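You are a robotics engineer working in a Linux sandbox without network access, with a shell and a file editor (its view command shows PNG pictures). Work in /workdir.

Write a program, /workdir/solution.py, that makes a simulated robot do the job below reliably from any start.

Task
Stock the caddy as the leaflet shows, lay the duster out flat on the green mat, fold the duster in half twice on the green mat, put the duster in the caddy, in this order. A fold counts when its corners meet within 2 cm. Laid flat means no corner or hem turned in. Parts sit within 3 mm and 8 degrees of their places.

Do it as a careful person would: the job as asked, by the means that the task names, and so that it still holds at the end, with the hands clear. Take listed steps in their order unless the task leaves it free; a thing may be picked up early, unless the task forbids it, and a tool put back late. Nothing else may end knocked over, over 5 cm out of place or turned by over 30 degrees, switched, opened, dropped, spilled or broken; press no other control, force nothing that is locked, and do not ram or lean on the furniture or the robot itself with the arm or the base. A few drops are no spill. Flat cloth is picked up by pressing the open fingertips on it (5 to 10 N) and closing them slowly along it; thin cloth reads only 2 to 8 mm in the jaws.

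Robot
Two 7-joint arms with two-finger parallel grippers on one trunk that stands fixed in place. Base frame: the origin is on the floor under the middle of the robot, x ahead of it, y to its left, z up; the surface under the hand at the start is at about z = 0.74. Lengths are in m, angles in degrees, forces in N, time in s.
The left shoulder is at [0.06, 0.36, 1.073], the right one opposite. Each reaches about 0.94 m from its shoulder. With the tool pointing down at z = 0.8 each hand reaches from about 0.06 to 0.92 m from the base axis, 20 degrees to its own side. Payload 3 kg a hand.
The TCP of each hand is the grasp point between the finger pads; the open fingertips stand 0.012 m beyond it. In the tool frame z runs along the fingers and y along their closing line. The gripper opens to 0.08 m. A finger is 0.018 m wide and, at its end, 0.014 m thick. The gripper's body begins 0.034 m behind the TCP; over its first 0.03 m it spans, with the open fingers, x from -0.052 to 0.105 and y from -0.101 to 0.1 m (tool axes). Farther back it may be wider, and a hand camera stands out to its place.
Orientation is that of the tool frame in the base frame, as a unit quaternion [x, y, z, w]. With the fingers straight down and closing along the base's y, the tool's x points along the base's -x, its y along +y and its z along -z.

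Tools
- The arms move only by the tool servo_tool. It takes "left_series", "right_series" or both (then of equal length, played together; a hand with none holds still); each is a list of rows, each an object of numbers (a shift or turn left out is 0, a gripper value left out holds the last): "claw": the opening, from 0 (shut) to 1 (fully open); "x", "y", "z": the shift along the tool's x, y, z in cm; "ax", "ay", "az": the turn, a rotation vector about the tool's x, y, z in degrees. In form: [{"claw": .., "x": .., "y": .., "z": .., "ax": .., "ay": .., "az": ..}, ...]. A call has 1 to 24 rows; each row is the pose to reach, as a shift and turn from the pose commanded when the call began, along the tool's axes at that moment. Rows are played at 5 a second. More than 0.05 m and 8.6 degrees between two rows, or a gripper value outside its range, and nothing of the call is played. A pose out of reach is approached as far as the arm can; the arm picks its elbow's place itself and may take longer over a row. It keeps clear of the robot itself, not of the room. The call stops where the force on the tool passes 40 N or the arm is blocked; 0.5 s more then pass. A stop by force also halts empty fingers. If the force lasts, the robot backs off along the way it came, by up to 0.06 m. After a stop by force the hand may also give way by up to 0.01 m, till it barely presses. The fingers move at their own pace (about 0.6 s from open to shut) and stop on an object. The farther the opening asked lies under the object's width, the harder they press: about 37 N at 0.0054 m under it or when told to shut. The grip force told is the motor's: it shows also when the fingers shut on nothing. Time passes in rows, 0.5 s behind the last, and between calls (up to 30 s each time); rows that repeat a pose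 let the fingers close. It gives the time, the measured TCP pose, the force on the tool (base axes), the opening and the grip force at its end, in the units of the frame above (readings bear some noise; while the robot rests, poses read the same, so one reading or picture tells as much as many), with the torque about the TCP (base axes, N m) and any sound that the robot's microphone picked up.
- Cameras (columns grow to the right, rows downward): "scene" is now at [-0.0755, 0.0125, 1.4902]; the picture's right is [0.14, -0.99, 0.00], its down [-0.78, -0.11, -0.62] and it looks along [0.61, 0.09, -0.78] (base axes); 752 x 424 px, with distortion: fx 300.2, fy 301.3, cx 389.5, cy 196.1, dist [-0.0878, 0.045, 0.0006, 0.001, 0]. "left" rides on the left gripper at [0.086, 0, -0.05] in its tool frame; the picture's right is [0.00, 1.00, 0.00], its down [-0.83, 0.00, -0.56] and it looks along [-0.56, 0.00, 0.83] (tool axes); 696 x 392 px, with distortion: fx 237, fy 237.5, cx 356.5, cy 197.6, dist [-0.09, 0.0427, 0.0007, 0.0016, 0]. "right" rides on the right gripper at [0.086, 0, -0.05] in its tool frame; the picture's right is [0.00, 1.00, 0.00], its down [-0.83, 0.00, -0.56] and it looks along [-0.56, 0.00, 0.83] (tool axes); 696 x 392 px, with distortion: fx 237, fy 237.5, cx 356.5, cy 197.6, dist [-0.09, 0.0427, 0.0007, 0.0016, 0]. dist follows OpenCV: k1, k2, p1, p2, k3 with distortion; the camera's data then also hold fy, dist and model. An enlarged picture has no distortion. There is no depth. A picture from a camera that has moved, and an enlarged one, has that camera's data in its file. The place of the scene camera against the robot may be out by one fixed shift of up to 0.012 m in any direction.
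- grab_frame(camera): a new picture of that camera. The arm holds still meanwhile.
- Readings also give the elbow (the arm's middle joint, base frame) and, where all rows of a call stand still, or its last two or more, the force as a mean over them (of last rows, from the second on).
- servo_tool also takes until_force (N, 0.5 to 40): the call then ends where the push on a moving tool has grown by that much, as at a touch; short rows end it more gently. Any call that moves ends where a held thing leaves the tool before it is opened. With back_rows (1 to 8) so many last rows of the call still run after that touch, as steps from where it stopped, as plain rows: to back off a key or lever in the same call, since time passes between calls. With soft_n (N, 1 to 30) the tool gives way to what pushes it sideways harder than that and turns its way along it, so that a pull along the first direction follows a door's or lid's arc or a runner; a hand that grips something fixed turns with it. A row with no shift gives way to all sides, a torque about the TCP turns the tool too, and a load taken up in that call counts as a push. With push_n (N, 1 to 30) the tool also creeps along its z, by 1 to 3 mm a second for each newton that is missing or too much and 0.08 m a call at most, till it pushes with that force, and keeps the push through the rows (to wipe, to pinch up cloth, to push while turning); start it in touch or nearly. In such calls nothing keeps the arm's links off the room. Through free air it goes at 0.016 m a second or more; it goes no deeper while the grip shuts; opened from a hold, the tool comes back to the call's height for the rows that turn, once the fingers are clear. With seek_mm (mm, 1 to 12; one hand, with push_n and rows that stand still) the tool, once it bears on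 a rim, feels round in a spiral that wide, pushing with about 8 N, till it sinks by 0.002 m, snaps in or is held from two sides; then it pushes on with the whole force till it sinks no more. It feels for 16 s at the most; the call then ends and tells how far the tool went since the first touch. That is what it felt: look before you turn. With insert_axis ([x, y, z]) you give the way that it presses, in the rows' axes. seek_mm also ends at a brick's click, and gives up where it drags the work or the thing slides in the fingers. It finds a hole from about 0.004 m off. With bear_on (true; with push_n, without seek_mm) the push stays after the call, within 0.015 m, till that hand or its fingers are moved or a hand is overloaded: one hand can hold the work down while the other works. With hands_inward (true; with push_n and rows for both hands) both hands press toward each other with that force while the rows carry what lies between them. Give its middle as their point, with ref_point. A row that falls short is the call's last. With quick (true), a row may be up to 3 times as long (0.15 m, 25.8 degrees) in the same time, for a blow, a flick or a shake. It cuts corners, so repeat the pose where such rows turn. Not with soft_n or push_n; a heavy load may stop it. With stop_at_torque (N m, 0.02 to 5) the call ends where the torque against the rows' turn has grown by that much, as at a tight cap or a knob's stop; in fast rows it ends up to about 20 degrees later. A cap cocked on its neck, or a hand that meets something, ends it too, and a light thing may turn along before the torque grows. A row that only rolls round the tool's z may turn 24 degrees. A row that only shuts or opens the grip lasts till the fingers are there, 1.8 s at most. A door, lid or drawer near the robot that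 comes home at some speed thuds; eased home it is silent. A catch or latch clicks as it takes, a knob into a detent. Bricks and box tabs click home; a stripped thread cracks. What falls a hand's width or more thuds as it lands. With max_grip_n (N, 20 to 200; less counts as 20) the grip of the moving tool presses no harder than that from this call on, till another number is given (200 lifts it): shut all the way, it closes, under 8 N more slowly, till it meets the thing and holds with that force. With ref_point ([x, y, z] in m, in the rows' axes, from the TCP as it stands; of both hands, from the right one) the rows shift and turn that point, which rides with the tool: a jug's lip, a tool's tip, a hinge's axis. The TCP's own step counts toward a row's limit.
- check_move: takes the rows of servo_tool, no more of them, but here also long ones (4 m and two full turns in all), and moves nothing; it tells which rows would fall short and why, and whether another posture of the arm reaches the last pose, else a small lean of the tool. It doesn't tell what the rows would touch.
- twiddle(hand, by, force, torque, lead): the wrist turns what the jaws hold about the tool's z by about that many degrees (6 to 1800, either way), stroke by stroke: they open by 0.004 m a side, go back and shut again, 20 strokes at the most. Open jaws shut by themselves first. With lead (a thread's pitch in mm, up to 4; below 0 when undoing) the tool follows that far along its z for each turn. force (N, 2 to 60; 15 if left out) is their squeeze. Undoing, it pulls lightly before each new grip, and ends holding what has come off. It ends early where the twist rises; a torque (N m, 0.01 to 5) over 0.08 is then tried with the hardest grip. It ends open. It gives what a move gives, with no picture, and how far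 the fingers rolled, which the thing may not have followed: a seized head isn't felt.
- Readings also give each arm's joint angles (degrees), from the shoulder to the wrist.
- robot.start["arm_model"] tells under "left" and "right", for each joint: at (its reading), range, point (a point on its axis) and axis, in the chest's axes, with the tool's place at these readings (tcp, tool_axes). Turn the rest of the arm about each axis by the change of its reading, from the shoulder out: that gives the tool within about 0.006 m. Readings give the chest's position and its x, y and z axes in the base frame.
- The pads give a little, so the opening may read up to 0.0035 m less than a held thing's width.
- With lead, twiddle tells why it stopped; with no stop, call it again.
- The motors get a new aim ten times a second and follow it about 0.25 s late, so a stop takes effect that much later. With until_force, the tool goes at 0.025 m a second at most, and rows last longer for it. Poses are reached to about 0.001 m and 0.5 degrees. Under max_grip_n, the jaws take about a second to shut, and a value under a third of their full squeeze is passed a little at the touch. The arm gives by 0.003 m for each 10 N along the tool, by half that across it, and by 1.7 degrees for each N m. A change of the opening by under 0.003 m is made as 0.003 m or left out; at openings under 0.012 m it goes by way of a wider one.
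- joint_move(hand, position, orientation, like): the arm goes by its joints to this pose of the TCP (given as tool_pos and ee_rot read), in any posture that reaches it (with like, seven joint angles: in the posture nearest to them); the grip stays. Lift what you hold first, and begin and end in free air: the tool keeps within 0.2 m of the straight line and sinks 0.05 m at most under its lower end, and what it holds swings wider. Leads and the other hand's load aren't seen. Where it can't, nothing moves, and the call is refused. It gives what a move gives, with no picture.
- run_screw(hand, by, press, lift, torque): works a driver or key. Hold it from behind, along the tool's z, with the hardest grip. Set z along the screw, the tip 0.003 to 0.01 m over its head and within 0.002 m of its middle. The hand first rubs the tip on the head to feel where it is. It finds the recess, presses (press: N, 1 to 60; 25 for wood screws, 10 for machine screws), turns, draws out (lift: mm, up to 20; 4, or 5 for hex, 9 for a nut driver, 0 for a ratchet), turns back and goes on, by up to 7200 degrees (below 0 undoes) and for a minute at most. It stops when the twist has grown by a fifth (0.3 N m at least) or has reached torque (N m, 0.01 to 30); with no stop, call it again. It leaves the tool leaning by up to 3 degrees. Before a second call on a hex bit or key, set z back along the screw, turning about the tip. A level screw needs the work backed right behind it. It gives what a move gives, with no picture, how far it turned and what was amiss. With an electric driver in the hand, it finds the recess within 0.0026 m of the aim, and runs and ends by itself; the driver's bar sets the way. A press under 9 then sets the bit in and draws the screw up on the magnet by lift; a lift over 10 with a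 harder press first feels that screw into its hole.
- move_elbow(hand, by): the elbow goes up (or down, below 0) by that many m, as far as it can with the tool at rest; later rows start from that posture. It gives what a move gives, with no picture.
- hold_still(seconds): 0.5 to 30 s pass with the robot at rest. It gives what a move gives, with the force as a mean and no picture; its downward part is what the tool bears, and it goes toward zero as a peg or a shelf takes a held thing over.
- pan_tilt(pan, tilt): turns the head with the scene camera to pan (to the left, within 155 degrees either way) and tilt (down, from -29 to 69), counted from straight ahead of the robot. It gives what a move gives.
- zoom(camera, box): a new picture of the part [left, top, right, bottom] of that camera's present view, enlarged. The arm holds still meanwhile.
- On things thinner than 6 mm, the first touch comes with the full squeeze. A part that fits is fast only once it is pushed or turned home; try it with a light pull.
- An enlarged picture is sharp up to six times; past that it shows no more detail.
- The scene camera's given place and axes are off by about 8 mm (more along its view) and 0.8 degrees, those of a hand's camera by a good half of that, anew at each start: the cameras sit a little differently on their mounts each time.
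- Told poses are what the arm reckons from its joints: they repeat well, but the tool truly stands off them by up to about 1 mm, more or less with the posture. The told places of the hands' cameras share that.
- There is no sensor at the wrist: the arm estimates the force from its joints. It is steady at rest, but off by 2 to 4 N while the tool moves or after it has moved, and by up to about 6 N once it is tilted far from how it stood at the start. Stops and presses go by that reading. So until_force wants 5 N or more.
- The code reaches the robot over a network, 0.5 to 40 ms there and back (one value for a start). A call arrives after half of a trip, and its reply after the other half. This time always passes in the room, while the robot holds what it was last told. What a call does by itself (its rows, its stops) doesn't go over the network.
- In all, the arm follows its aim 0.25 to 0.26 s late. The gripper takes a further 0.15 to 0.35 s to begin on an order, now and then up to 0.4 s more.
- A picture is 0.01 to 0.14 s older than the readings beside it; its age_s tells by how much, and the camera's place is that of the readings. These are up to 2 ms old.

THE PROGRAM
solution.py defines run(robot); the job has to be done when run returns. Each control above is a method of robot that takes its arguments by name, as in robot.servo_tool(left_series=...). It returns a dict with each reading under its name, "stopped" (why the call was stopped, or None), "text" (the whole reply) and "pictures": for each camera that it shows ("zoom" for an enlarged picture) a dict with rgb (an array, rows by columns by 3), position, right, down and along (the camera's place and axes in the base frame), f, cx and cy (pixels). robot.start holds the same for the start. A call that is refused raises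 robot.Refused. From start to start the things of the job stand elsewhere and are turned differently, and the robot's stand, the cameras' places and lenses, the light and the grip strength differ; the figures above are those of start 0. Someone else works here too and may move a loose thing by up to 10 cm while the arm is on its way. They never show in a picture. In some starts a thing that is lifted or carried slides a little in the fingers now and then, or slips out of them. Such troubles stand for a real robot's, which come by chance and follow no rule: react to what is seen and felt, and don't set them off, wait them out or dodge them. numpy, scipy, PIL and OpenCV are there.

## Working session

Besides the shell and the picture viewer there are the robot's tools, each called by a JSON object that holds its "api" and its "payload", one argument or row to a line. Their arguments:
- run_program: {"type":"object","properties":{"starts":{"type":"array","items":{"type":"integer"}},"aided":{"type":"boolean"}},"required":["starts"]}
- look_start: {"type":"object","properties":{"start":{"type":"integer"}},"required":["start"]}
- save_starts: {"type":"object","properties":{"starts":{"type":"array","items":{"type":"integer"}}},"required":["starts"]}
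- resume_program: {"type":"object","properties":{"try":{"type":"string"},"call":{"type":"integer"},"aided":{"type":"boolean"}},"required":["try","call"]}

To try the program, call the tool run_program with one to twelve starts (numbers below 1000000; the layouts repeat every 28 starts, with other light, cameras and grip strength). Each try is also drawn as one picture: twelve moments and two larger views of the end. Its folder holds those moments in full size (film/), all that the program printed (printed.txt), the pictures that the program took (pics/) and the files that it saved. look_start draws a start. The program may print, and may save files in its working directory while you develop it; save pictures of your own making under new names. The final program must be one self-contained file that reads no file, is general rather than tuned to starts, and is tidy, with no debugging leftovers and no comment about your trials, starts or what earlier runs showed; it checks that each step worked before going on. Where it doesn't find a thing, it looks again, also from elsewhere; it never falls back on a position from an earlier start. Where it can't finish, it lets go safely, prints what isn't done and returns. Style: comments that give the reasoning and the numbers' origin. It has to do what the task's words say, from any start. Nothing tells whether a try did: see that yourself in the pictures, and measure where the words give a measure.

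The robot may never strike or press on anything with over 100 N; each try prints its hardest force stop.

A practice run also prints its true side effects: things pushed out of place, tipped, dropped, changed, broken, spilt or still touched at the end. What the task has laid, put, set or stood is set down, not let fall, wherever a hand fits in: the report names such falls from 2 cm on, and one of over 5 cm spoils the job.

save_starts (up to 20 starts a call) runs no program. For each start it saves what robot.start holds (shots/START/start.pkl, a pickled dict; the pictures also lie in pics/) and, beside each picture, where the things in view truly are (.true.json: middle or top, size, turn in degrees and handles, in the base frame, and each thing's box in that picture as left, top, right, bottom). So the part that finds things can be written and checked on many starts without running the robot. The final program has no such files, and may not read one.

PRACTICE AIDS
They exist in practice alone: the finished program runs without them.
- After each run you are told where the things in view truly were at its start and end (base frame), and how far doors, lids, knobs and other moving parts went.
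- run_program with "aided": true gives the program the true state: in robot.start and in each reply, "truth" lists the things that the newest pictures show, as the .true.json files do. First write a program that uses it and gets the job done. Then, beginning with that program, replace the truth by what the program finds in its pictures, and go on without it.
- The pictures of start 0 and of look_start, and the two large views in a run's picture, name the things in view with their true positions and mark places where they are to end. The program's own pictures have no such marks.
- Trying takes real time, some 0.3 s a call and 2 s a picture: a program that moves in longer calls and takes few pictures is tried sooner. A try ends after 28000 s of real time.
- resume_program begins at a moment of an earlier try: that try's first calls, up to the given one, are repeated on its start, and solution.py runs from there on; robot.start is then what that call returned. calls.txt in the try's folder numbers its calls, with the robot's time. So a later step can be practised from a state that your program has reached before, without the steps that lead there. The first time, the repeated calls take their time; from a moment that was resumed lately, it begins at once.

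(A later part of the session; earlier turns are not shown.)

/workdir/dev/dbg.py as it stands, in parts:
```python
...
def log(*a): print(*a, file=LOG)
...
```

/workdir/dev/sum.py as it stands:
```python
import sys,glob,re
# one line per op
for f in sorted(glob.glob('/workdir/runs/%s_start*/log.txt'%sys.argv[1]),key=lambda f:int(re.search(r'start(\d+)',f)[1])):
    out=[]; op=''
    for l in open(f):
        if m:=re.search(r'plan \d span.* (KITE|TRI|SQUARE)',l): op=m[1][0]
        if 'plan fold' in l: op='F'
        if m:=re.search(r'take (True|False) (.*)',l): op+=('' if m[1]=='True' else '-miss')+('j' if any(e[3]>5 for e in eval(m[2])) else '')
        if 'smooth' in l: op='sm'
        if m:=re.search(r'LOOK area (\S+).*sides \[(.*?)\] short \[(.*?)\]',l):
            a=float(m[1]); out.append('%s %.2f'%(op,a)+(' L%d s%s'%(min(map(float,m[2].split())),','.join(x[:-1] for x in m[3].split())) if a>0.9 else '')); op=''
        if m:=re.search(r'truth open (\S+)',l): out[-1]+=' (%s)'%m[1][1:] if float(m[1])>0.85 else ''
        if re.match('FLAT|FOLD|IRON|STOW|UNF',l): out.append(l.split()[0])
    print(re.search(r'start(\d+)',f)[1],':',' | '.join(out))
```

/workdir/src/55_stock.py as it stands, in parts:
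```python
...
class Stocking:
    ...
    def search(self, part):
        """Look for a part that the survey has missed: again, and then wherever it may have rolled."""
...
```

{"api": "run_program", "payload": {
  "starts": [0,1,2,4,5,7,9,11,14,15,20,23],
  "aided": true
}}

```text
start 0: the program ran to its end; ended at 504 s after 224 calls; force stops 2, the hardest at 40 N; side effects: none; picture: runs/067_start0/film.png
truly, at the start (base frame, m): graphite tube middle [0.495, 0.454, 0.767], turned -4.0 degrees; brass slide middle [0.368, 0.49, 0.77], turned 4.0 degrees; fret oil bottle middle [0.646, 0.491, 0.777], turned -171.0 degrees; string wax stick middle [0.29, 0.421, 0.774], turned -73.0 degrees; guitar polish bottle middle [0.616, 0.416, 0.785], turned 46.0 degrees; soundhole humidifier middle [0.541, 0.492, 0.777], turned 73.0 degrees; duster middle [0.69, -0.06, 0.756], its own corners [[0.599, -0.012, 0.75], [0.599, -0.071, 0.744], [0.789, -0.057, 0.741], [0.726, 0.032, 0.745]], 31% lying open; green mat top [0.437, 0.017, 0.742], turned 90.0 degrees; caddy top [0.422, 0.323, 0.746], turned 90.0 degrees; burnt valve middle [0.585, -0.322, 0.829], turned -90.0 degrees; thumb nut middle [0.585, -0.36, 0.886], turned -90.0 degrees; retainer bar middle [0.585, -0.36, 0.874], turned -90.0 degrees; pickup cover middle [0.417, 0.668, 0.751], turned -90.0 degrees; amplifier chassis middle [0.62, -0.36, 0.815], turned -90.0 degrees; burnt valve middle [0.585, -0.398, 0.829], turned -90.0 degrees; black coil middle [0.389, 0.968, 0.746], turned -90.0 degrees
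truly, at the end (base frame, m): graphite tube middle [0.495, 0.454, 0.767], turned -4.0 degrees; brass slide middle [0.368, 0.49, 0.77], turned 4.0 degrees; fret oil bottle middle [0.646, 0.491, 0.777], turned -171.0 degrees; string wax stick middle [0.29, 0.421, 0.774], turned -73.0 degrees; guitar polish bottle middle [0.616, 0.416, 0.785], turned 46.0 degrees; soundhole humidifier middle [0.541, 0.492, 0.777], turned 73.0 degrees; duster middle [0.417, 0.32, 0.751], its own corners [[0.355, 0.257, 0.759], [0.361, 0.268, 0.748], [0.361, 0.263, 0.747], [0.364, 0.261, 0.769]], 25% lying open; green mat top [0.437, 0.017, 0.742], turned 90.0 degrees; caddy top [0.422, 0.323, 0.746], turned 90.0 degrees; small pickup ring middle [0.487, -0.85, 0.757], turned 0.0 degrees; caddy middle [0.447, 0.323, 0.755], turned -90.0 degrees; parts board middle [0.567, -0.85, 0.749], turned -90.0 degrees; scrap tray middle [0.487, -0.635, 0.756], turned -90.0 degrees; leaflet middle [0.787, 0.287, 0.873], turned -90.0 degrees

start 1: the program ran to its end; ended at 533 s after 236 calls; force stops 1, the hardest at 40 N; side effects: none; picture: runs/067_start1/film.png
truly, at the start (base frame, m): graphite tube middle [0.34, 0.468, 0.767], turned 81.0 degrees; brass slide middle [0.287, 0.4, 0.77], turned -102.0 degrees; fret oil bottle middle [0.529, 0.477, 0.777], turned -50.0 degrees; string wax stick middle [0.43, 0.481, 0.774], turned 30.0 degrees; guitar polish bottle middle [0.617, 0.39, 0.785], turned 44.0 degrees; soundhole humidifier middle [0.582, 0.494, 0.777], turned -107.0 degrees; duster middle [0.75, -0.026, 0.756], its own corners [[0.706, 0.028, 0.741], [0.672, -0.032, 0.746], [0.851, -0.085, 0.741], [0.789, 0.06, 0.743]], 31% lying open; green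 mat top [0.437, 0.017, 0.742], turned 90.0 degrees; caddy top [0.422, 0.323, 0.746], turned 90.0 degrees; caddy middle [0.447, 0.323, 0.755], turned -90.0 degrees; pickup cover middle [0.417, 0.668, 0.751], turned -90.0 degrees; pole piece middle [0.547, 0.644, 0.76], turned -90.0 degrees; pole piece middle [0.547, 0.677, 0.76], turned -90.0 degrees; pole piece middle [0.597, 0.644, 0.76], turned -90.0 degrees; burnt valve middle [0.585, -0.322, 0.829], turned -90.0 degrees; pole piece middle [0.547, 0.71, 0.76], turned -90.0 degrees
truly, at the end (base frame, m): graphite tube middle [0.34, 0.468, 0.767], turned 81.0 degrees; brass slide middle [0.287, 0.4, 0.77], turned -102.0 degrees; fret oil bottle middle [0.529, 0.477, 0.777], turned -50.0 degrees; string wax stick middle [0.43, 0.481, 0.774], turned 30.0 degrees; guitar polish bottle middle [0.617, 0.39, 0.785], turned 44.0 degrees; soundhole humidifier middle [0.582, 0.494, 0.777], turned -107.0 degrees; duster middle [0.419, 0.316, 0.751], its own corners [[0.362, 0.26, 0.756], [0.364, 0.254, 0.759], [0.364, 0.257, 0.764], [0.361, 0.254, 0.751]], 23% lying open; green mat top [0.437, 0.017, 0.742], turned 90.0 degrees; caddy top [0.422, 0.323, 0.746], turned 90.0 degrees; small pickup ring middle [0.487, -0.85, 0.757], turned 0.0 degrees; caddy middle [0.447, 0.323, 0.755], turned -90.0 degrees; parts board middle [0.567, -0.85, 0.749], turned -90.0 degrees; pole piece middle [0.547, 0.644, 0.76], turned -90.0 degrees; pickup cover middle [0.417, 0.668, 0.751], turned -90.0 degrees; scrap tray middle [0.487, -0.635, 0.756], turned -90.0 degrees; leaflet middle [0.786, 0.305, 0.873], turned -88.0 degrees

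start 2: the program ran to its end; ended at 937 s after 376 calls; force stops 1, the hardest at 40 N; side effects: none; picture: runs/067_start2/film.png
truly, at the start (base frame, m): graphite tube middle [0.292, 0.54, 0.767], turned -44.0 degrees; brass slide middle [0.341, 0.575, 0.77], turned 46.0 degrees; fret oil bottle middle [0.555, 0.57, 0.777], turned -100.0 degrees; string wax stick middle [0.615, 0.42, 0.774], turned 86.0 degrees; guitar polish bottle middle [0.491, 0.599, 0.785], turned -91.0 degrees; soundhole humidifier middle [0.656, 0.535, 0.777], turned -101.0 degrees; duster middle [0.748, 0.074, 0.76], its own corners [[0.673, 0.127, 0.741], [0.677, 0.07, 0.744], [0.845, 0.007, 0.741], [0.813, 0.14, 0.743]], 29% lying open; green mat top [0.437, 0.117, 0.742], turned 90.0 degrees; caddy top [0.422, 0.423, 0.746], turned 90.0 degrees; caddy middle [0.447, 0.423, 0.755], turned -90.0 degrees; pickup cover middle [0.417, 0.768, 0.751], turned -90.0 degrees; pole piece middle [0.547, 0.744, 0.76], turned -90.0 degrees; pole piece middle [0.597, 0.744, 0.76], turned -90.0 degrees; pole piece middle [0.547, 0.777, 0.76], turned -90.0 degrees; burnt valve middle [0.585, -0.222, 0.829], turned -90.0 degrees; thumb nut middle [0.585, -0.26, 0.886], turned -90.0 degrees
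truly, at the end (base frame, m): brass slide middle [0.341, 0.575, 0.77], turned 46.0 degrees; fret oil bottle middle [0.555, 0.57, 0.777], turned -100.0 degrees; string wax stick middle [0.615, 0.42, 0.774], turned 86.0 degrees; guitar polish bottle middle [0.491, 0.599, 0.785], turned -91.0 degrees; soundhole humidifier middle [0.656, 0.535, 0.777], turned -101.0 degrees; duster middle [0.461, 0.12, 0.746], its own corners [[0.332, -0.004, 0.745], [0.371, 0.223, 0.743], [0.583, 0.241, 0.751], [0.578, 0.005, 0.752]], 88% lying open; green mat top [0.437, 0.117, 0.742], turned 90.0 degrees; caddy top [0.422, 0.423, 0.746], turned 90.0 degrees; pickup cover middle [0.417, 0.768, 0.751], turned -90.0 degrees; pole piece middle [0.547, 0.843, 0.76], turned -90.0 degrees; black coil middle [0.389, 1.068, 0.746], turned -90.0 degrees; pole piece middle [0.547, 0.81, 0.76], turned -90.0 degrees; cream coil middle [0.445, 1.068, 0.746], turned -90.0 degrees; bar magnet middle [0.524, 1.036, 0.758], turned -90.0 degrees; maple spacer middle [0.579, 0.918, 0.758], turned -90.0 degrees; pole piece middle [0.547, 0.777, 0.76], turned -90.0 degrees
the duster won't lie flat

start 4: the program ran to its end; ended at 831 s after 342 calls; force stops 0; side effects: none; picture: runs/067_start4/film.png
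truly, at the start (base frame, m): graphite tube middle [0.631, 0.032, 0.767], turned -47.0 degrees; brass slide middle [0.606, -0.001, 0.77], turned -146.0 degrees; fret oil bottle middle [0.832, -0.066, 0.777], turned 44.0 degrees; string wax stick middle [0.717, 0.066, 0.774], turned -88.0 degrees; guitar polish bottle middle [0.793, 0.003, 0.785], turned 98.0 degrees; soundhole humidifier middle [0.817, -0.27, 0.777], turned 14.0 degrees; duster middle [0.606, -0.615, 0.755], its own corners [[0.597, -0.523, 0.741], [0.53, -0.555, 0.751], [0.644, -0.711, 0.741], [0.686, -0.566, 0.743]], 35% lying open; green mat top [0.462, -0.368, 0.742], turned 45.0 degrees; caddy top [0.668, -0.141, 0.746], turned 45.0 degrees; caddy middle [0.686, -0.158, 0.755], turned -135.0 degrees; pickup cover middle [0.909, 0.107, 0.751], turned -135.0 degrees; burnt valve middle [0.327, -0.712, 0.829], turned -135.0 degrees; thumb nut middle [0.301, -0.739, 0.886], turned -135.0 degrees; retainer bar middle [0.3, -0.739, 0.874], turned -135.0 degrees; pole piece middle [0.984, -0.002, 0.76], turned -135.0 degrees; pole piece middle [1.007, 0.021, 0.76], turned -135.0 degrees
truly, at the end (base frame, m): graphite tube middle [0.631, 0.032, 0.767], turned -47.0 degrees; brass slide middle [0.606, -0.001, 0.77], turned -146.0 degrees; fret oil bottle middle [0.832, -0.066, 0.777], turned 44.0 degrees; string wax stick middle [0.717, 0.066, 0.774], turned -88.0 degrees; guitar polish bottle middle [0.793, 0.003, 0.785], turned 98.0 degrees; soundhole humidifier middle [0.817, -0.27, 0.777], turned 14.0 degrees; duster middle [0.459, -0.429, 0.75], its own corners [[0.554, -0.396, 0.765], [0.435, -0.518, 0.743], [0.317, -0.337, 0.744], [0.444, -0.524, 0.748]], 39% lying open; green mat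 top [0.462, -0.368, 0.742], turned 45.0 degrees; caddy top [0.668, -0.141, 0.746], turned 45.0 degrees; caddy middle [0.686, -0.158, 0.755], turned -135.0 degrees
the duster won't lie flat

start 5: the program ran to its end; ended at 411 s after 180 calls; force stops 0; side effects: none; picture: runs/067_start5/film.png
truly, at the start (base frame, m): graphite tube middle [0.637, 0.48, 0.767], turned -71.0 degrees; brass slide middle [0.49, 0.474, 0.77], turned -140.0 degrees; fret oil bottle middle [0.626, 0.355, 0.777], turned 111.0 degrees; string wax stick middle [0.275, 0.37, 0.774], turned 50.0 degrees; guitar polish bottle middle [0.411, 0.468, 0.785], turned -171.0 degrees; soundhole humidifier middle [0.637, 0.427, 0.777], turned -179.0 degrees; duster middle [0.684, -0.017, 0.754], its own corners [[0.626, 0.032, 0.741], [0.588, -0.039, 0.751], [0.789, -0.014, 0.741], [0.694, 0.076, 0.743]], 34% lying open; green mat top [0.437, 0.017, 0.742], turned 90.0 degrees; caddy top [0.422, 0.323, 0.746], turned 90.0 degrees; pickup cover middle [0.417, 0.668, 0.751], turned -90.0 degrees; black coil middle [0.389, 0.968, 0.746], turned -90.0 degrees; pole piece middle [0.547, 0.743, 0.76], turned -90.0 degrees; pole piece middle [0.547, 0.71, 0.76], turned -90.0 degrees; pole piece middle [0.547, 0.677, 0.76], turned -90.0 degrees; leaflet middle [0.793, 0.302, 0.873], turned -90.0 degrees; pole piece middle [0.547, 0.644, 0.76], turned -90.0 degrees
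truly, at the end (base frame, m): graphite tube middle [0.637, 0.48, 0.767], turned -71.0 degrees; brass slide middle [0.49, 0.474, 0.77], turned -140.0 degrees; fret oil bottle middle [0.626, 0.355, 0.777], turned 111.0 degrees; string wax stick middle [0.275, 0.37, 0.774], turned 50.0 degrees; guitar polish bottle middle [0.411, 0.468, 0.785], turned -171.0 degrees; soundhole humidifier middle [0.637, 0.427, 0.777], turned -179.0 degrees; duster middle [0.419, 0.299, 0.75], its own corners [[0.356, 0.256, 0.754], [0.364, 0.237, 0.751], [0.36, 0.239, 0.751], [0.36, 0.237, 0.755]], 26% lying open; green mat top [0.437, 0.017, 0.742], turned 90.0 degrees; caddy top [0.422, 0.323, 0.746], turned 90.0 degrees; small pickup ring middle [0.487, -0.85, 0.757], turned 0.0 degrees; caddy middle [0.447, 0.323, 0.755], turned -90.0 degrees; parts board middle [0.567, -0.85, 0.749], turned -90.0 degrees; pole piece middle [0.547, 0.644, 0.76], turned -90.0 degrees; pickup cover middle [0.417, 0.668, 0.751], turned -90.0 degrees; scrap tray middle [0.487, -0.635, 0.756], turned -90.0 degrees; pole piece middle [0.597, 0.644, 0.76], turned -90.0 degrees

start 7: the program ran to its end; ended at 887 s after 373 calls; force stops 0; side effects: none; picture: runs/067_start7/film.png
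truly, at the start (base frame, m): graphite tube middle [0.416, 0.451, 0.767], turned 87.0 degrees; brass slide middle [0.343, 0.46, 0.77], turned 114.0 degrees; fret oil bottle middle [0.488, 0.495, 0.777], turned -86.0 degrees; string wax stick middle [0.54, 0.474, 0.774], turned 119.0 degrees; guitar polish bottle middle [0.399, 0.494, 0.785], turned -89.0 degrees; soundhole humidifier middle [0.616, 0.476, 0.777], turned -87.0 degrees; duster middle [0.778, -0.019, 0.756], its own corners [[0.716, 0.052, 0.743], [0.693, -0.016, 0.745], [0.875, -0.045, 0.741], [0.8, 0.076, 0.742]], 33% lying open; green mat top [0.487, 0.017, 0.742], turned 90.0 degrees; caddy top [0.472, 0.323, 0.746], turned 90.0 degrees; pickup cover middle [0.467, 0.668, 0.751], turned -90.0 degrees; pole piece middle [0.597, 0.644, 0.76], turned -90.0 degrees; pole piece middle [0.597, 0.677, 0.76], turned -90.0 degrees; caddy middle [0.497, 0.323, 0.755], turned -90.0 degrees; pole piece middle [0.647, 0.644, 0.76], turned -90.0 degrees; pole piece middle [0.597, 0.71, 0.76], turned -90.0 degrees; pole piece middle [0.647, 0.677, 0.76], turned -90.0 degrees
truly, at the end (base frame, m): graphite tube middle [0.416, 0.451, 0.767], turned 87.0 degrees; brass slide middle [0.343, 0.46, 0.77], turned 114.0 degrees; fret oil bottle middle [0.488, 0.495, 0.777], turned -86.0 degrees; string wax stick middle [0.54, 0.474, 0.774], turned 119.0 degrees; guitar polish bottle middle [0.399, 0.494, 0.785], turned -89.0 degrees; soundhole humidifier middle [0.616, 0.476, 0.777], turned -87.0 degrees; duster middle [0.495, 0.018, 0.744], its own corners [[0.587, -0.132, 0.748], [0.352, -0.067, 0.757], [0.402, 0.169, 0.753], [0.637, 0.106, 0.749]], 95% lying open; green mat top [0.487, 0.017, 0.742], turned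 90.0 degrees; caddy top [0.472, 0.323, 0.746], turned 90.0 degrees; black coil middle [0.439, 0.968, 0.746], turned -90.0 degrees; cream coil middle [0.495, 0.968, 0.746], turned -90.0 degrees; bar magnet middle [0.574, 0.936, 0.758], turned -90.0 degrees; pickup cover middle [0.467, 0.668, 0.751], turned -90.0 degrees; maple spacer middle [0.629, 0.818, 0.758], turned -90.0 degrees; base plate middle [0.639, 0.936, 0.762], turned -90.0 degrees; pickup parts board middle [0.617, 0.818, 0.747], turned -90.0 degrees
the duster won't lie flat

start 9: the program ran to its end; ended at 721 s after 307 calls; force stops 2, the hardest at 40 N; side effects: none; picture: runs/067_start9/film.png
truly, at the start (base frame, m): graphite tube middle [0.325, 0.472, 0.767], turned -47.0 degrees; brass slide middle [0.285, 0.327, 0.77], turned 140.0 degrees; fret oil bottle middle [0.392, 0.514, 0.777], turned -164.0 degrees; string wax stick middle [0.55, 0.465, 0.774], turned -121.0 degrees; guitar polish bottle middle [0.605, 0.498, 0.785], turned -97.0 degrees; soundhole humidifier middle [0.627, 0.339, 0.777], turned -127.0 degrees; duster middle [0.694, 0.008, 0.755], its own corners [[0.612, 0.078, 0.755], [0.611, 0.015, 0.746], [0.778, -0.025, 0.741], [0.695, 0.099, 0.749]], 33% lying open; green mat top [0.437, 0.017, 0.742], turned 90.0 degrees; caddy top [0.422, 0.323, 0.746], turned 90.0 degrees; caddy middle [0.447, 0.323, 0.755], turned -90.0 degrees; pole piece middle [0.547, 0.644, 0.76], turned -90.0 degrees; pole piece middle [0.597, 0.644, 0.76], turned -90.0 degrees; pickup cover middle [0.417, 0.668, 0.751], turned -90.0 degrees; pole piece middle [0.547, 0.677, 0.76], turned -90.0 degrees; pole piece middle [0.597, 0.677, 0.76], turned -90.0 degrees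; pole piece middle [0.547, 0.71, 0.76], turned -90.0 degrees
truly, at the end (base frame, m): graphite tube middle [0.325, 0.472, 0.767], turned -47.0 degrees; brass slide middle [0.285, 0.327, 0.77], turned 140.0 degrees; fret oil bottle middle [0.392, 0.514, 0.777], turned -164.0 degrees; string wax stick middle [0.55, 0.465, 0.774], turned -121.0 degrees; guitar polish bottle middle [0.605, 0.498, 0.785], turned -97.0 degrees; soundhole humidifier middle [0.627, 0.339, 0.777], turned -127.0 degrees; duster middle [0.419, 0.32, 0.75], its own corners [[0.366, 0.255, 0.759], [0.356, 0.27, 0.747], [0.357, 0.267, 0.747], [0.367, 0.257, 0.762]], 26% lying open; green mat top [0.437, 0.017, 0.742], turned 90.0 degrees; caddy top [0.422, 0.323, 0.746], turned 90.0 degrees; small pickup ring middle [0.487, -0.85, 0.757], turned 0.0 degrees; caddy middle [0.447, 0.323, 0.755], turned -90.0 degrees; parts board middle [0.567, -0.85, 0.749], turned -90.0 degrees; scrap tray middle [0.487, -0.635, 0.756], turned -90.0 degrees; leaflet middle [0.788, 0.31, 0.873], turned -90.0 degrees

start 11: the program ran to its end; ended at 522 s after 234 calls; force stops 1, the hardest at 40 N; side effects: none; picture: runs/067_start11/film.png
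truly, at the start (base frame, m): graphite tube middle [0.457, 0.592, 0.767], turned 80.0 degrees; brass slide middle [0.348, 0.562, 0.77], turned -138.0 degrees; fret oil bottle middle [0.286, 0.496, 0.777], turned 31.0 degrees; string wax stick middle [0.522, 0.576, 0.774], turned 78.0 degrees; guitar polish bottle middle [0.612, 0.502, 0.785], turned 2.0 degrees; soundhole humidifier middle [0.592, 0.591, 0.777], turned 84.0 degrees; duster middle [0.734, 0.07, 0.756], its own corners [[0.685, 0.096, 0.741], [0.635, 0.05, 0.753], [0.829, 0.048, 0.743], [0.755, 0.165, 0.742]], 34% lying open; green mat top [0.437, 0.117, 0.742], turned 90.0 degrees; caddy top [0.422, 0.423, 0.746], turned 90.0 degrees; caddy middle [0.447, 0.423, 0.755], turned -90.0 degrees; burnt valve middle [0.585, -0.222, 0.829], turned -90.0 degrees; thumb nut middle [0.585, -0.26, 0.886], turned -90.0 degrees; retainer bar middle [0.585, -0.26, 0.874], turned -90.0 degrees; pickup cover middle [0.417, 0.768, 0.751], turned -90.0 degrees; pole piece middle [0.547, 0.744, 0.76], turned -90.0 degrees; burnt valve middle [0.585, -0.298, 0.829], turned -90.0 degrees
truly, at the end (base frame, m): graphite tube middle [0.457, 0.592, 0.767], turned 80.0 degrees; brass slide middle [0.348, 0.562, 0.77], turned -138.0 degrees; fret oil bottle middle [0.286, 0.496, 0.777], turned 31.0 degrees; string wax stick middle [0.522, 0.576, 0.774], turned 78.0 degrees; guitar polish bottle middle [0.612, 0.502, 0.785], turned 2.0 degrees; soundhole humidifier middle [0.592, 0.591, 0.777], turned 84.0 degrees; duster middle [0.42, 0.426, 0.752], its own corners [[0.363, 0.376, 0.749], [0.375, 0.352, 0.761], [0.372, 0.365, 0.762], [0.364, 0.377, 0.75]], 24% lying open; green mat top [0.437, 0.117, 0.742], turned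 90.0 degrees; caddy top [0.422, 0.423, 0.746], turned 90.0 degrees; caddy middle [0.447, 0.423, 0.755], turned -90.0 degrees; small pickup ring middle [0.487, -0.75, 0.757], turned 0.0 degrees; parts board middle [0.567, -0.75, 0.749], turned -90.0 degrees; leaflet middle [0.792, 0.404, 0.873], turned -90.0 degrees

start 14: the program ran to its end; ended at 763 s after 325 calls; force stops 0; side effects: none; picture: runs/067_start14/film.png
truly, at the start (base frame, m): graphite tube middle [0.66, 0.592, 0.767], turned -173.0 degrees; brass slide middle [0.458, 0.623, 0.77], turned -165.0 degrees; fret oil bottle middle [0.521, 0.616, 0.777], turned 9.0 degrees; string wax stick middle [0.66, 0.635, 0.774], turned -116.0 degrees; guitar polish bottle middle [0.664, 0.446, 0.785], turned -166.0 degrees; soundhole humidifier middle [0.707, 0.603, 0.777], turned 29.0 degrees; duster middle [0.775, 0.093, 0.754], its own corners [[0.725, 0.155, 0.741], [0.673, 0.104, 0.752], [0.881, 0.059, 0.741], [0.804, 0.184, 0.742]], 36% lying open; green mat top [0.487, 0.167, 0.742], turned 90.0 degrees; caddy top [0.472, 0.473, 0.746], turned 90.0 degrees; thumb nut middle [0.635, -0.21, 0.886], turned -90.0 degrees; burnt valve middle [0.635, -0.172, 0.829], turned -90.0 degrees; retainer bar middle [0.635, -0.21, 0.874], turned -90.0 degrees; burnt valve middle [0.635, -0.248, 0.829], turned -90.0 degrees; pickup cover middle [0.467, 0.818, 0.751], turned -90.0 degrees; amplifier chassis middle [0.67, -0.21, 0.815], turned -90.0 degrees
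truly, at the end (base frame, m): graphite tube middle [0.66, 0.592, 0.767], turned -173.0 degrees; brass slide middle [0.458, 0.623, 0.77], turned -165.0 degrees; fret oil bottle middle [0.521, 0.616, 0.777], turned 9.0 degrees; string wax stick middle [0.66, 0.635, 0.774], turned -116.0 degrees; guitar polish bottle middle [0.664, 0.446, 0.785], turned -166.0 degrees; soundhole humidifier middle [0.707, 0.603, 0.777], turned 29.0 degrees; duster middle [0.513, 0.148, 0.749], its own corners [[0.659, 0.071, 0.752], [0.445, 0.086, 0.743], [0.43, 0.309, 0.753], [0.445, 0.074, 0.767]], 42% lying open; green mat top [0.487, 0.167, 0.742], turned 90.0 degrees; caddy top [0.472, 0.473, 0.746], turned 90.0 degrees; pickup cover middle [0.467, 0.818, 0.751], turned -90.0 degrees; maple spacer middle [0.629, 0.968, 0.758], turned -90.0 degrees; pickup parts board middle [0.617, 0.968, 0.747], turned -90.0 degrees; bar magnet middle [0.574, 1.086, 0.758], turned -90.0 degrees; thumb nut middle [0.635, -0.21, 0.886], turned -90.0 degrees; burnt valve middle [0.635, -0.172, 0.829], turned -90.0 degrees; retainer bar middle [0.635, -0.21, 0.874], turned -90.0 degrees
the duster won't lie flat

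start 15: the program ran to its end; ended at 752 s after 318 calls; force stops 1, the hardest at 40 N; side effects: none; picture: runs/067_start15/film.png
truly, at the start (base frame, m): graphite tube middle [0.338, 0.555, 0.767], turned -62.0 degrees; brass slide middle [0.554, 0.639, 0.77], turned 101.0 degrees; fret oil bottle middle [0.416, 0.612, 0.777], turned -14.0 degrees; string wax stick middle [0.702, 0.552, 0.774], turned 74.0 degrees; guitar polish bottle middle [0.604, 0.636, 0.785], turned 71.0 degrees; soundhole humidifier middle [0.68, 0.453, 0.777], turned 178.0 degrees; duster middle [0.795, 0.123, 0.756], its own corners [[0.753, 0.192, 0.741], [0.712, 0.139, 0.75], [0.892, 0.085, 0.741], [0.846, 0.201, 0.744]], 30% lying open; green mat top [0.487, 0.167, 0.742], turned 90.0 degrees; caddy top [0.472, 0.473, 0.746], turned 90.0 degrees; caddy middle [0.497, 0.473, 0.755], turned -90.0 degrees; pickup cover middle [0.467, 0.818, 0.751], turned -90.0 degrees; pole piece middle [0.597, 0.794, 0.76], turned -90.0 degrees; thumb nut middle [0.635, -0.21, 0.886], turned -90.0 degrees; burnt valve middle [0.635, -0.172, 0.829], turned -90.0 degrees; retainer bar middle [0.635, -0.21, 0.874], turned -90.0 degrees; pole piece middle [0.597, 0.827, 0.76], turned -90.0 degrees
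truly, at the end (base frame, m): graphite tube middle [0.338, 0.555, 0.767], turned -62.0 degrees; brass slide middle [0.554, 0.639, 0.77], turned 101.0 degrees; fret oil bottle middle [0.416, 0.612, 0.777], turned -14.0 degrees; string wax stick middle [0.702, 0.552, 0.774], turned 74.0 degrees; guitar polish bottle middle [0.604, 0.636, 0.785], turned 71.0 degrees; soundhole humidifier middle [0.68, 0.453, 0.777], turned 178.0 degrees; duster middle [0.512, 0.187, 0.745], its own corners [[0.404, 0.325, 0.754], [0.599, 0.261, 0.744], [0.624, 0.052, 0.748], [0.395, 0.09, 0.743]], 90% lying open; green mat top [0.487, 0.167, 0.742], turned 90.0 degrees; caddy top [0.472, 0.473, 0.746], turned 90.0 degrees; pickup cover middle [0.467, 0.818, 0.751], turned -90.0 degrees; pole piece middle [0.597, 0.893, 0.76], turned -90.0 degrees; pole piece middle [0.597, 0.86, 0.76], turned -90.0 degrees; pole piece middle [0.597, 0.827, 0.76], turned -90.0 degrees; pole piece middle [0.597, 0.794, 0.76], turned -90.0 degrees; black coil middle [0.439, 1.118, 0.746], turned -90.0 degrees; maple spacer middle [0.629, 0.968, 0.758], turned -90.0 degrees
the duster won't lie flat

start 20: the program ran to its end; ended at 459 s after 200 calls; force stops 2, the hardest at 40 N; side effects: none; picture: runs/067_start20/film.png
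truly, at the start (base frame, m): graphite tube middle [0.635, 0.532, 0.767], turned 176.0 degrees; brass slide middle [0.371, 0.584, 0.77], turned 89.0 degrees; fret oil bottle middle [0.437, 0.58, 0.777], turned -27.0 degrees; string wax stick middle [0.308, 0.571, 0.774], turned 111.0 degrees; guitar polish bottle middle [0.531, 0.57, 0.785], turned 85.0 degrees; soundhole humidifier middle [0.644, 0.583, 0.777], turned 3.0 degrees; duster middle [0.72, 0.078, 0.755], its own corners [[0.651, 0.129, 0.744], [0.623, 0.054, 0.747], [0.816, 0.08, 0.742], [0.71, 0.166, 0.743]], 33% lying open; green mat top [0.437, 0.117, 0.742], turned 90.0 degrees; caddy top [0.422, 0.423, 0.746], turned 90.0 degrees; caddy middle [0.447, 0.423, 0.755], turned -90.0 degrees; pole piece middle [0.547, 0.744, 0.76], turned -90.0 degrees; pickup cover middle [0.417, 0.768, 0.751], turned -90.0 degrees; burnt valve middle [0.585, -0.222, 0.829], turned -90.0 degrees; pole piece middle [0.597, 0.744, 0.76], turned -90.0 degrees; pole piece middle [0.547, 0.777, 0.76], turned -90.0 degrees; thumb nut middle [0.585, -0.26, 0.886], turned -90.0 degrees
truly, at the end (base frame, m): graphite tube middle [0.635, 0.532, 0.767], turned 176.0 degrees; brass slide middle [0.371, 0.584, 0.77], turned 89.0 degrees; fret oil bottle middle [0.437, 0.58, 0.777], turned -27.0 degrees; string wax stick middle [0.308, 0.571, 0.774], turned 111.0 degrees; guitar polish bottle middle [0.531, 0.57, 0.785], turned 85.0 degrees; soundhole humidifier middle [0.644, 0.583, 0.777], turned 3.0 degrees; duster middle [0.423, 0.418, 0.749], its own corners [[0.467, 0.376, 0.767], [0.479, 0.356, 0.748], [0.482, 0.353, 0.747], [0.481, 0.355, 0.747]], 27% lying open; green mat top [0.437, 0.117, 0.742], turned 90.0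 degrees; caddy top [0.422, 0.423, 0.746], turned 90.0 degrees; caddy middle [0.447, 0.423, 0.755], turned -90.0 degrees; small pickup ring middle [0.487, -0.75, 0.757], turned 0.0 degrees; parts board middle [0.567, -0.75, 0.749], turned -90.0 degrees; leaflet middle [0.798, 0.389, 0.873], turned -90.0 degrees

start 23: the program ran to its end; ended at 653 s after 263 calls; force stops 2, the hardest at 40 N; side effects: none; picture: runs/067_start23/film.png
truly, at the start (base frame, m): graphite tube middle [0.289, 0.598, 0.767], turned -177.0 degrees; brass slide middle [0.329, 0.693, 0.77], turned 158.0 degrees; fret oil bottle middle [0.489, 0.727, 0.777], turned 28.0 degrees; string wax stick middle [0.622, 0.563, 0.774], turned -96.0 degrees; guitar polish bottle middle [0.629, 0.677, 0.785], turned -176.0 degrees; soundhole humidifier middle [0.606, 0.618, 0.777], turned -70.0 degrees; duster middle [0.696, 0.164, 0.755], its own corners [[0.643, 0.24, 0.741], [0.604, 0.177, 0.747], [0.795, 0.106, 0.741], [0.738, 0.237, 0.742]], 29% lying open; green mat top [0.437, 0.217, 0.742], turned 90.0 degrees; caddy top [0.422, 0.523, 0.746], turned 90.0 degrees; thumb nut middle [0.585, -0.16, 0.886], turned -90.0 degrees; retainer bar middle [0.585, -0.16, 0.874], turned -90.0 degrees; burnt valve middle [0.585, -0.122, 0.829], turned -90.0 degrees; burnt valve middle [0.585, -0.198, 0.829], turned -90.0 degrees; amplifier chassis middle [0.62, -0.16, 0.815], turned -90.0 degrees; pickup cover middle [0.417, 0.868, 0.751], turned -90.0 degrees
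truly, at the end (base frame, m): graphite tube middle [0.289, 0.598, 0.767], turned -177.0 degrees; brass slide middle [0.329, 0.693, 0.77], turned 158.0 degrees; fret oil bottle middle [0.489, 0.727, 0.777], turned 28.0 degrees; string wax stick middle [0.622, 0.563, 0.774], turned -96.0 degrees; guitar polish bottle middle [0.629, 0.677, 0.785], turned -176.0 degrees; soundhole humidifier middle [0.606, 0.618, 0.777], turned -70.0 degrees; duster middle [0.423, 0.524, 0.752], its own corners [[0.48, 0.471, 0.747], [0.473, 0.467, 0.748], [0.491, 0.477, 0.751], [0.481, 0.475, 0.747]], 23% lying open; green mat top [0.437, 0.217, 0.742], turned 90.0 degrees; caddy top [0.422, 0.523, 0.746], turned 90.0 degrees; caddy middle [0.447, 0.523, 0.755], turned -90.0 degrees; leaflet middle [0.784, 0.498, 0.873], turned -90.0 degrees; small pickup ring middle [0.487, -0.65, 0.757], turned 0.0 degrees; parts board middle [0.567, -0.65, 0.749], turned -90.0 degrees
```

```bash
cd /workdir; python3 dev/sum.py 067; cat > dev/fg.py <<'EOF'
import sys,glob,re,numpy as np
# corner gaps after each fold and after stowing: max 3D, max xy, heights
for f in sorted(glob.glob('/workdir/runs/%s_start*/log.txt'%sys.argv[1]),key=lambda f:int(re.search(r'start(\d+)',f)[1])):
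    out=[]; K=None
    for l in open(f):
        if m:=re.search(r'truth open \S+ top \S+ (\[\[.*?\]\])',l): K=np.array(eval(m[1]))
        if re.match('FLAT',l): out.append('flat z%s'%K[:,2].tolist())
        if re.match('FOLD1',l):
            P=min([((0,1),(3,2)),((0,3),(1,2))],key=lambda P:sum(np.linalg.norm(K[a]-K[b]) for a,b in P))
            out.append('F1 '+' '.join('%d(%d)'%(np.linalg.norm(K[a]-K[b]),np.linalg.norm((K[a]-K[b])[:2])) for a,b in P))
        if re.match('FOLD2|STOW',l):
            D=K[:,None]-K; out.append('%s %d(%d) z%s'%(l[:5],np.linalg.norm(D,axis=2).max(),np.linalg.norm(D[...,:2],axis=2).max(),sorted(K[:,2].tolist())))
    if out: print(re.search(r'start(\d+)',f)[1],':',' | '.join(out))
EOF
python3 dev/fg.py 067; cat dev/rows.py
```

```text
0 :  0.33 | K-missj 0.33 | K-missj 0.34 | K 0.56 | T 0.58 | S 0.90 L214 s4,10,2,6 (.86) | S 1.04 L255 s4,4,7,2 (.99) | FLAT | F 0.53 | FOLD1 | F 0.26 | FOLD2 | j 0.26 | STOWED
1 :  0.32 | K 0.51 | T 0.51 | S 0.98 L244 s8,20,3,2 (.93) | S 0.98 L241 s0,13,6,2 (.93) | S 1.01 L250 s10,1,2,1 (.96) | sm 1.01 L250 s5,1,2,1 (.96) | FLAT | F 0.52 | FOLD1 | F 0.26 | FOLD2 |  0.25 | STOWED
2 :  0.29 | K 0.44 | T-missj 0.43 | T 0.51 | Sj 0.89 | Sj 1.02 L249 s1,15,2,6 (.97) | S 0.82 | S 1.00 L243 s1,18,4,8 (.95) | Sj 0.89 | S 0.98 L246 s8,3,18,5 (.93) | S 0.86 | Sj 0.89 | S 0.92 L226 s2,1,3,9 (.88) | UNFINISHED
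4 :  0.35 | K 0.44 | T 0.51 | S 0.71 | Sj 0.88 | Sj 0.50 | Sj 0.53 | S 0.69 | K 0.39 | T-missj 0.38 | Tj 0.34 | S-missj 0.33 | S 0.40 | UNFINISHED
5 :  0.34 | K 0.51 | T 0.55 | S 1.02 L250 s2,8,1,7 (.97) | FLAT | F 0.52 | FOLD1 | F 0.27 | FOLD2 | j 0.28 | STOWED
7 :  0.34 | K 0.38 | S 0.40 | S 0.63 | K 0.72 | T 0.60 | S 1.01 L249 s2,12,8,20 (.96) | sm 1.02 L250 s2,6,8,11 (.97) | Sj 0.89 | S 0.99 L238 s2,1,14,2 (.93) | Sj 1.00 L246 s2,5,5,13 (.95) | S 1.00 L241 s3,2,13,1 (.94) | Sj 1.02 L249 s4,5,1,13 (.98) | sm 1.03 L249 s4,5,1,10 (.98) | S 1.01 L244 s4,2,11,2 (.95) | UNFINISHED
9 :  0.34 | K 0.45 | T 0.50 | S 0.80 | S-missj 0.80 | S-missj 0.80 | S 0.81 | Sj 1.02 L247 s2,6,8,4 (.96) | S 1.03 L253 s5,6,2,1 (.98) | S 1.02 L248 s1,4,2,1 (.97) | FLAT | F 0.52 | FOLD1 | F 0.27 | FOLD2 | j 0.28 | STOWED
11 :  0.35 | K 0.49 | T 0.58 | S 1.03 L251 s3,6,1,6 (.98) | S-missj 1.03 L251 s3,6,1,5 (.98) | S-missj 1.03 L251 s3,6,1,6 (.98) | S-missj 1.03 L251 s3,6,1,6 (.98) | S-missj 1.03 L251 s3,6,1,6 (.98) | S 1.02 L252 s6,4,4,17 (.98) | sm 1.03 L253 s6,4,4,6 (.99) | FLAT | F 0.52 | FOLD1 | F 0.26 | FOLD2 | j 0.25 | STOWED
14 :  0.38 | K 0.40 | S 0.32 | S 0.41 | K 0.55 | T 0.50 | S 0.39 | S-missj 0.40 | K 0.30 | T 0.44 | S 0.36 | S-missj 0.35 | Tj 0.42 | UNFINISHED
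15 :  0.30 | K 0.34 | S 0.36 | S-missj 0.36 | Sj 0.49 | K 0.42 | T-missj 0.41 | T 0.38 | S-missj 0.36 | S 0.70 | S 0.95 L241 s16,2,23,4 (.89) | S 0.96 L235 s4,11,3,26 (.9) | S 0.95 L238 s15,1,22,4 (.9) | UNFINISHED
20 :  0.34 | K 0.61 | Tj 0.61 | T 0.61 | S 1.03 L252 s9,0,16,6 (.97) | sm 1.03 L252 s9,1,5,6 (.98) | FLAT | F 0.53 | FOLD1 | Fj 0.26 | FOLD2 | j 0.27 | STOWED
23 :  0.30 | K 0.58 | Tj 0.50 | S 1.04 L253 s5,4,1,10 (.98) | S 1.03 L244 s7,3,1,0 (.97) | S 1.03 L247 s6,4,1,3 (.97) | S 1.01 L246 s0,4,1,8 (.96) | FLAT | F 0.53 | FOLD1 | F 0.27 | FOLD2 | j 0.24 | STOWED
0 : flat z[7, 3, 3, 3] | F1 6(4) 3(3) | FOLD2 78(76) z[3, 3, 9, 27] | STOWE 22(12) z[7, 8, 19, 29]
1 : flat z[17, 8, 3, 3] | F1 11(9) 10(6) | FOLD2 26(17) z[11, 18, 25, 31] | STOWE 13(6) z[11, 16, 19, 24]
5 : flat z[4, 3, 4, 3] | F1 8(8) 12(12) | FOLD2 14(13) z[7, 7, 12, 14] | STOWE 20(20) z[11, 11, 14, 15]
9 : flat z[13, 7, 12, 9] | F1 16(5) 10(3) | FOLD2 22(20) z[3, 5, 14, 18] | STOWE 22(18) z[7, 7, 19, 22]
11 : flat z[3, 13, 3, 16] | F1 11(11) 16(8) | FOLD2 22(9) z[3, 7, 8, 23] | STOWE 29(27) z[9, 10, 21, 22]
20 : flat z[13, 19, 3, 3] | F1 23(4) 3(2) | FOLD2 34(27) z[3, 4, 4, 24] | STOWE 33(27) z[7, 7, 8, 27]
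23 : flat z[3, 3, 3, 3] | F1 3(3) 17(17) | FOLD2 14(14) z[3, 4, 6, 7] | STOWE 20(20) z[7, 7, 8, 11]
import sys,glob,cv2,numpy as np,subprocess
rows=[]
for r in sys.argv[1:]:
    print(subprocess.run("grep -vE 'plan fold|take True' runs/%s/log.txt | sed -n '1p;4,$p' | cut -c1-170"%r,shell=True,capture_output=True,text=True).stdout)
    subprocess.run(['python3','dev/zv.py','220','-1:',r]); top=cv2.imread('view/m.png')[:220,:220]
    ims=[cv2.resize(cv2.imread(f),(338,220)) for f in sorted(glob.glob('runs/%s/c[0-9][0-9].jpg'%r))[-4:]]
    rows.append(np.hstack(ims+[top]))
w=max(x.shape[1] for x in rows); cv2.imwrite('view/m.png',np.vstack([np.pad(x,((0,0),(0,w-x.shape[1]),(0,0))) for x in rows]))
```

```bash
cd /workdir; cat dev/zv.py; python3 dev/zv.py 200 -4: 067_start0 067_start1 067_start5 067_start9 067_start11 067_start20 067_start23
```

```text
exec(open('/workdir/dev/offline.py').read())
# enlarged top views (with true corners) of the LOOKs of some runs: zv.py size first:last run...
W=int(sys.argv[1]); sl=slice(*[int(x) if x else None for x in sys.argv[2].split(':')]); ims=[]; rows=[]
for run in sys.argv[3:]:
    V=[d for d in load(run) if 'held' in d][sl]; row=[]
    for d in V:
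        t=[t for t in d['truth'] or [] if t['name']=='duster']; v=mkview(d)
        K=(np.array(t[0]['own_corners'])-d['origin'])@d['axes']; c=(np.array(t[0].get('middle') or t[0].get('center') or t[0].get('centre'))-d['origin'])@d['axes']; h=0.17 if t[0]['lies_open']>0.33 else 0.11
        im=bgr(v.colours(level_grid(c[:2],h,0.006,2*h/W))[0][::-1,::-1])[:W,:W].copy()
        for i,k in enumerate(K): 
            u=(int((h-(k[1]-c[1]))/(2*h)*W),int((h-(k[0]-c[0]))/(2*h)*W)); cv2.circle(im,u,2,(255,0,0),-1); cv2.putText(im,str(i),(u[0]+3,u[1]-3),0,.35,(255,0,0),1)
        g=sorted(int(1000*length(K[i]-K[j])) for i in range(4) for j in range(i))
        row.append(label(im,'%s %.2f %s'%(run[9:],t[0]['lies_open'],g[:2] if t[0]['lies_open']>0.33 else g[-1])))
    rows.append(row)
n=max(map(len,rows)); per=max(1,1700//(W*n))
sheet([r[i] if i<len(r) else np.zeros((W,W,3),np.uint8) for r in rows for i in range(n)],n*per)
```

View /workdir/view/m.png

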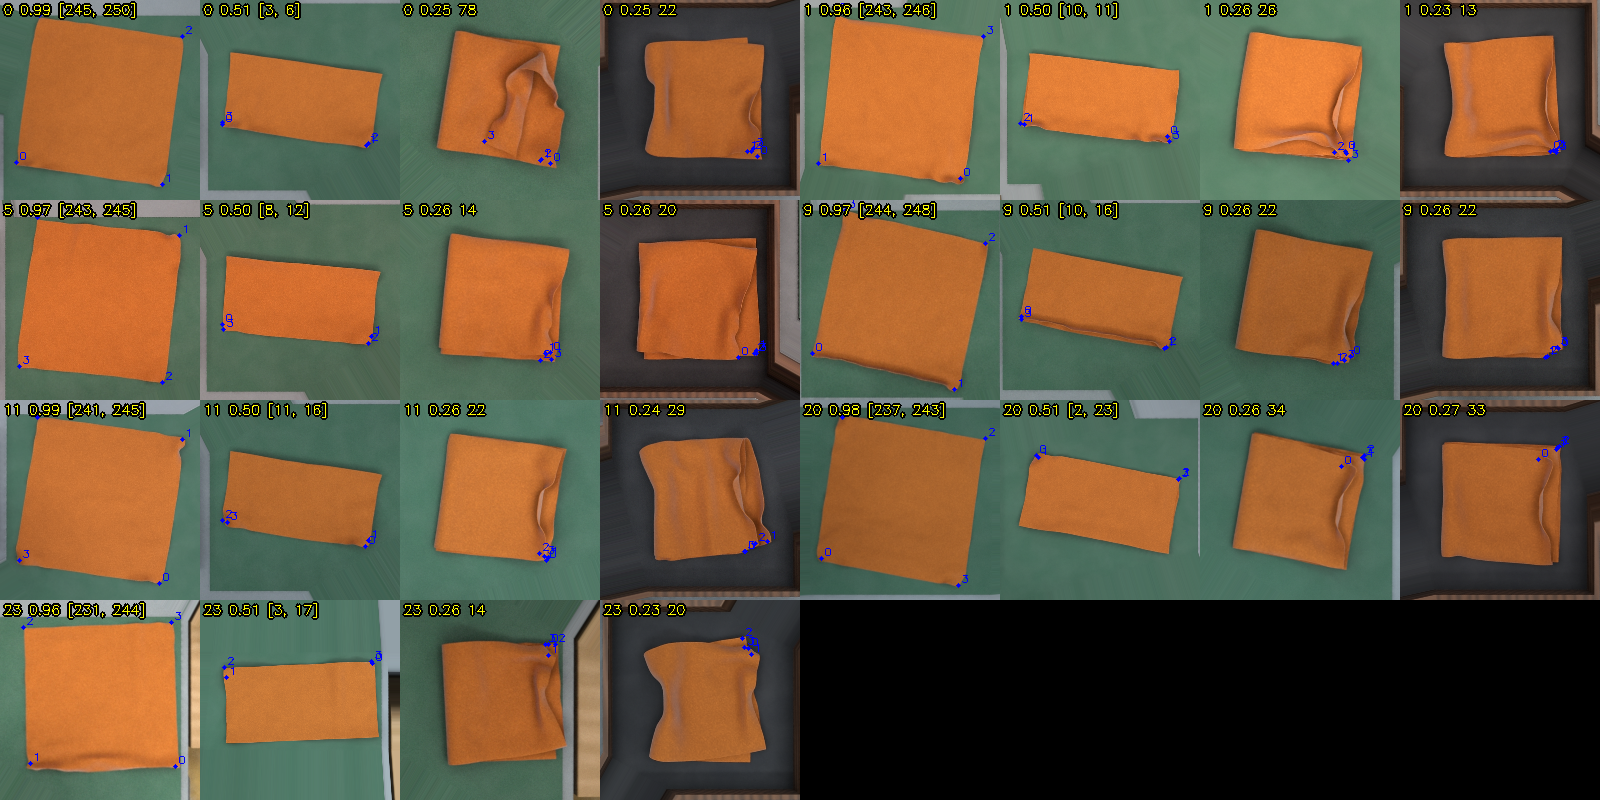

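```bash
cd /workdir; python3 dev/fg.py 057; python3 - <<'EOF'
import cv2,glob,numpy as np
rows=[]
for n in (2,7,4,14,15):
    ims=[cv2.resize(cv2.imread(f)[35:265,35:265],(140,140),interpolation=cv2.INTER_AREA) for f in sorted(glob.glob('runs/067_start%d/t[0-9][0-9].jpg'%n))][:14]
    ims+= [np.zeros((140,140,3),np.uint8)]*(14-len(ims)); rows.append(np.hstack(ims))
cv2.imwrite('view/m.png',np.vstack(rows))
EOF
```

```text
0 : flat z[13, 13, 3, 3] | F1 5(4) 12(11) | FOLD2 17(14) z[3, 6, 17, 18] | STOWE 78(77) z[3, 4, 13, 13]
1 : flat z[17, 8, 12, 11] | F1 32(31) 13(1) | FOLD2 26(23) z[3, 13, 16, 26] | STOWE 29(27) z[7, 15, 17, 25]
2 : flat z[3, 9, 3, 3] | F1 19(6) 23(16) | FOLD2 27(22) z[2, 10, 19, 28] | STOWE 23(23) z[7, 7, 16, 18]
5 : flat z[3, 13, 3, 1] | F1 17(8) 14(7) | FOLD2 30(12) z[2, 2, 11, 32] | STOWE 24(22) z[9, 13, 17, 21]
7 : flat z[3, 5, 3, 11] | F1 1(1) 24(12) | FOLD2 31(13) z[2, 21, 28, 33] | STOWE 23(11) z[7, 19, 26, 29]
9 : flat z[7, 15, 3, 1] | F1 7(7) 28(23) | FOLD2 19(13) z[3, 3, 10, 20] | STOWE 22(16) z[7, 7, 12, 22]
11 : flat z[7, 14, 3, 11] | F1 12(7) 9(8) | FOLD2 29(23) z[11, 19, 30, 37] | STOWE 32(24) z[12, 15, 23, 33]
14 : flat z[3, 11, 13, 3] | F1 10(1) 14(13) | FOLD2 20(17) z[3, 8, 9, 14] | STOWE 24(24) z[7, 11, 13, 16]
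20 : flat z[3, 14, 13, 8] | F1 38(36) 46(46) | FOLD2 64(53) z[3, 15, 18, 53] | STOWE 57(56) z[7, 19, 19, 43]
22 : flat z[4, 13, 3, 8] | F1 21(11) 13(4) | FOLD2 29(23) z[6, 12, 16, 31] | STOWE 33(31) z[10, 13, 18, 30]
```

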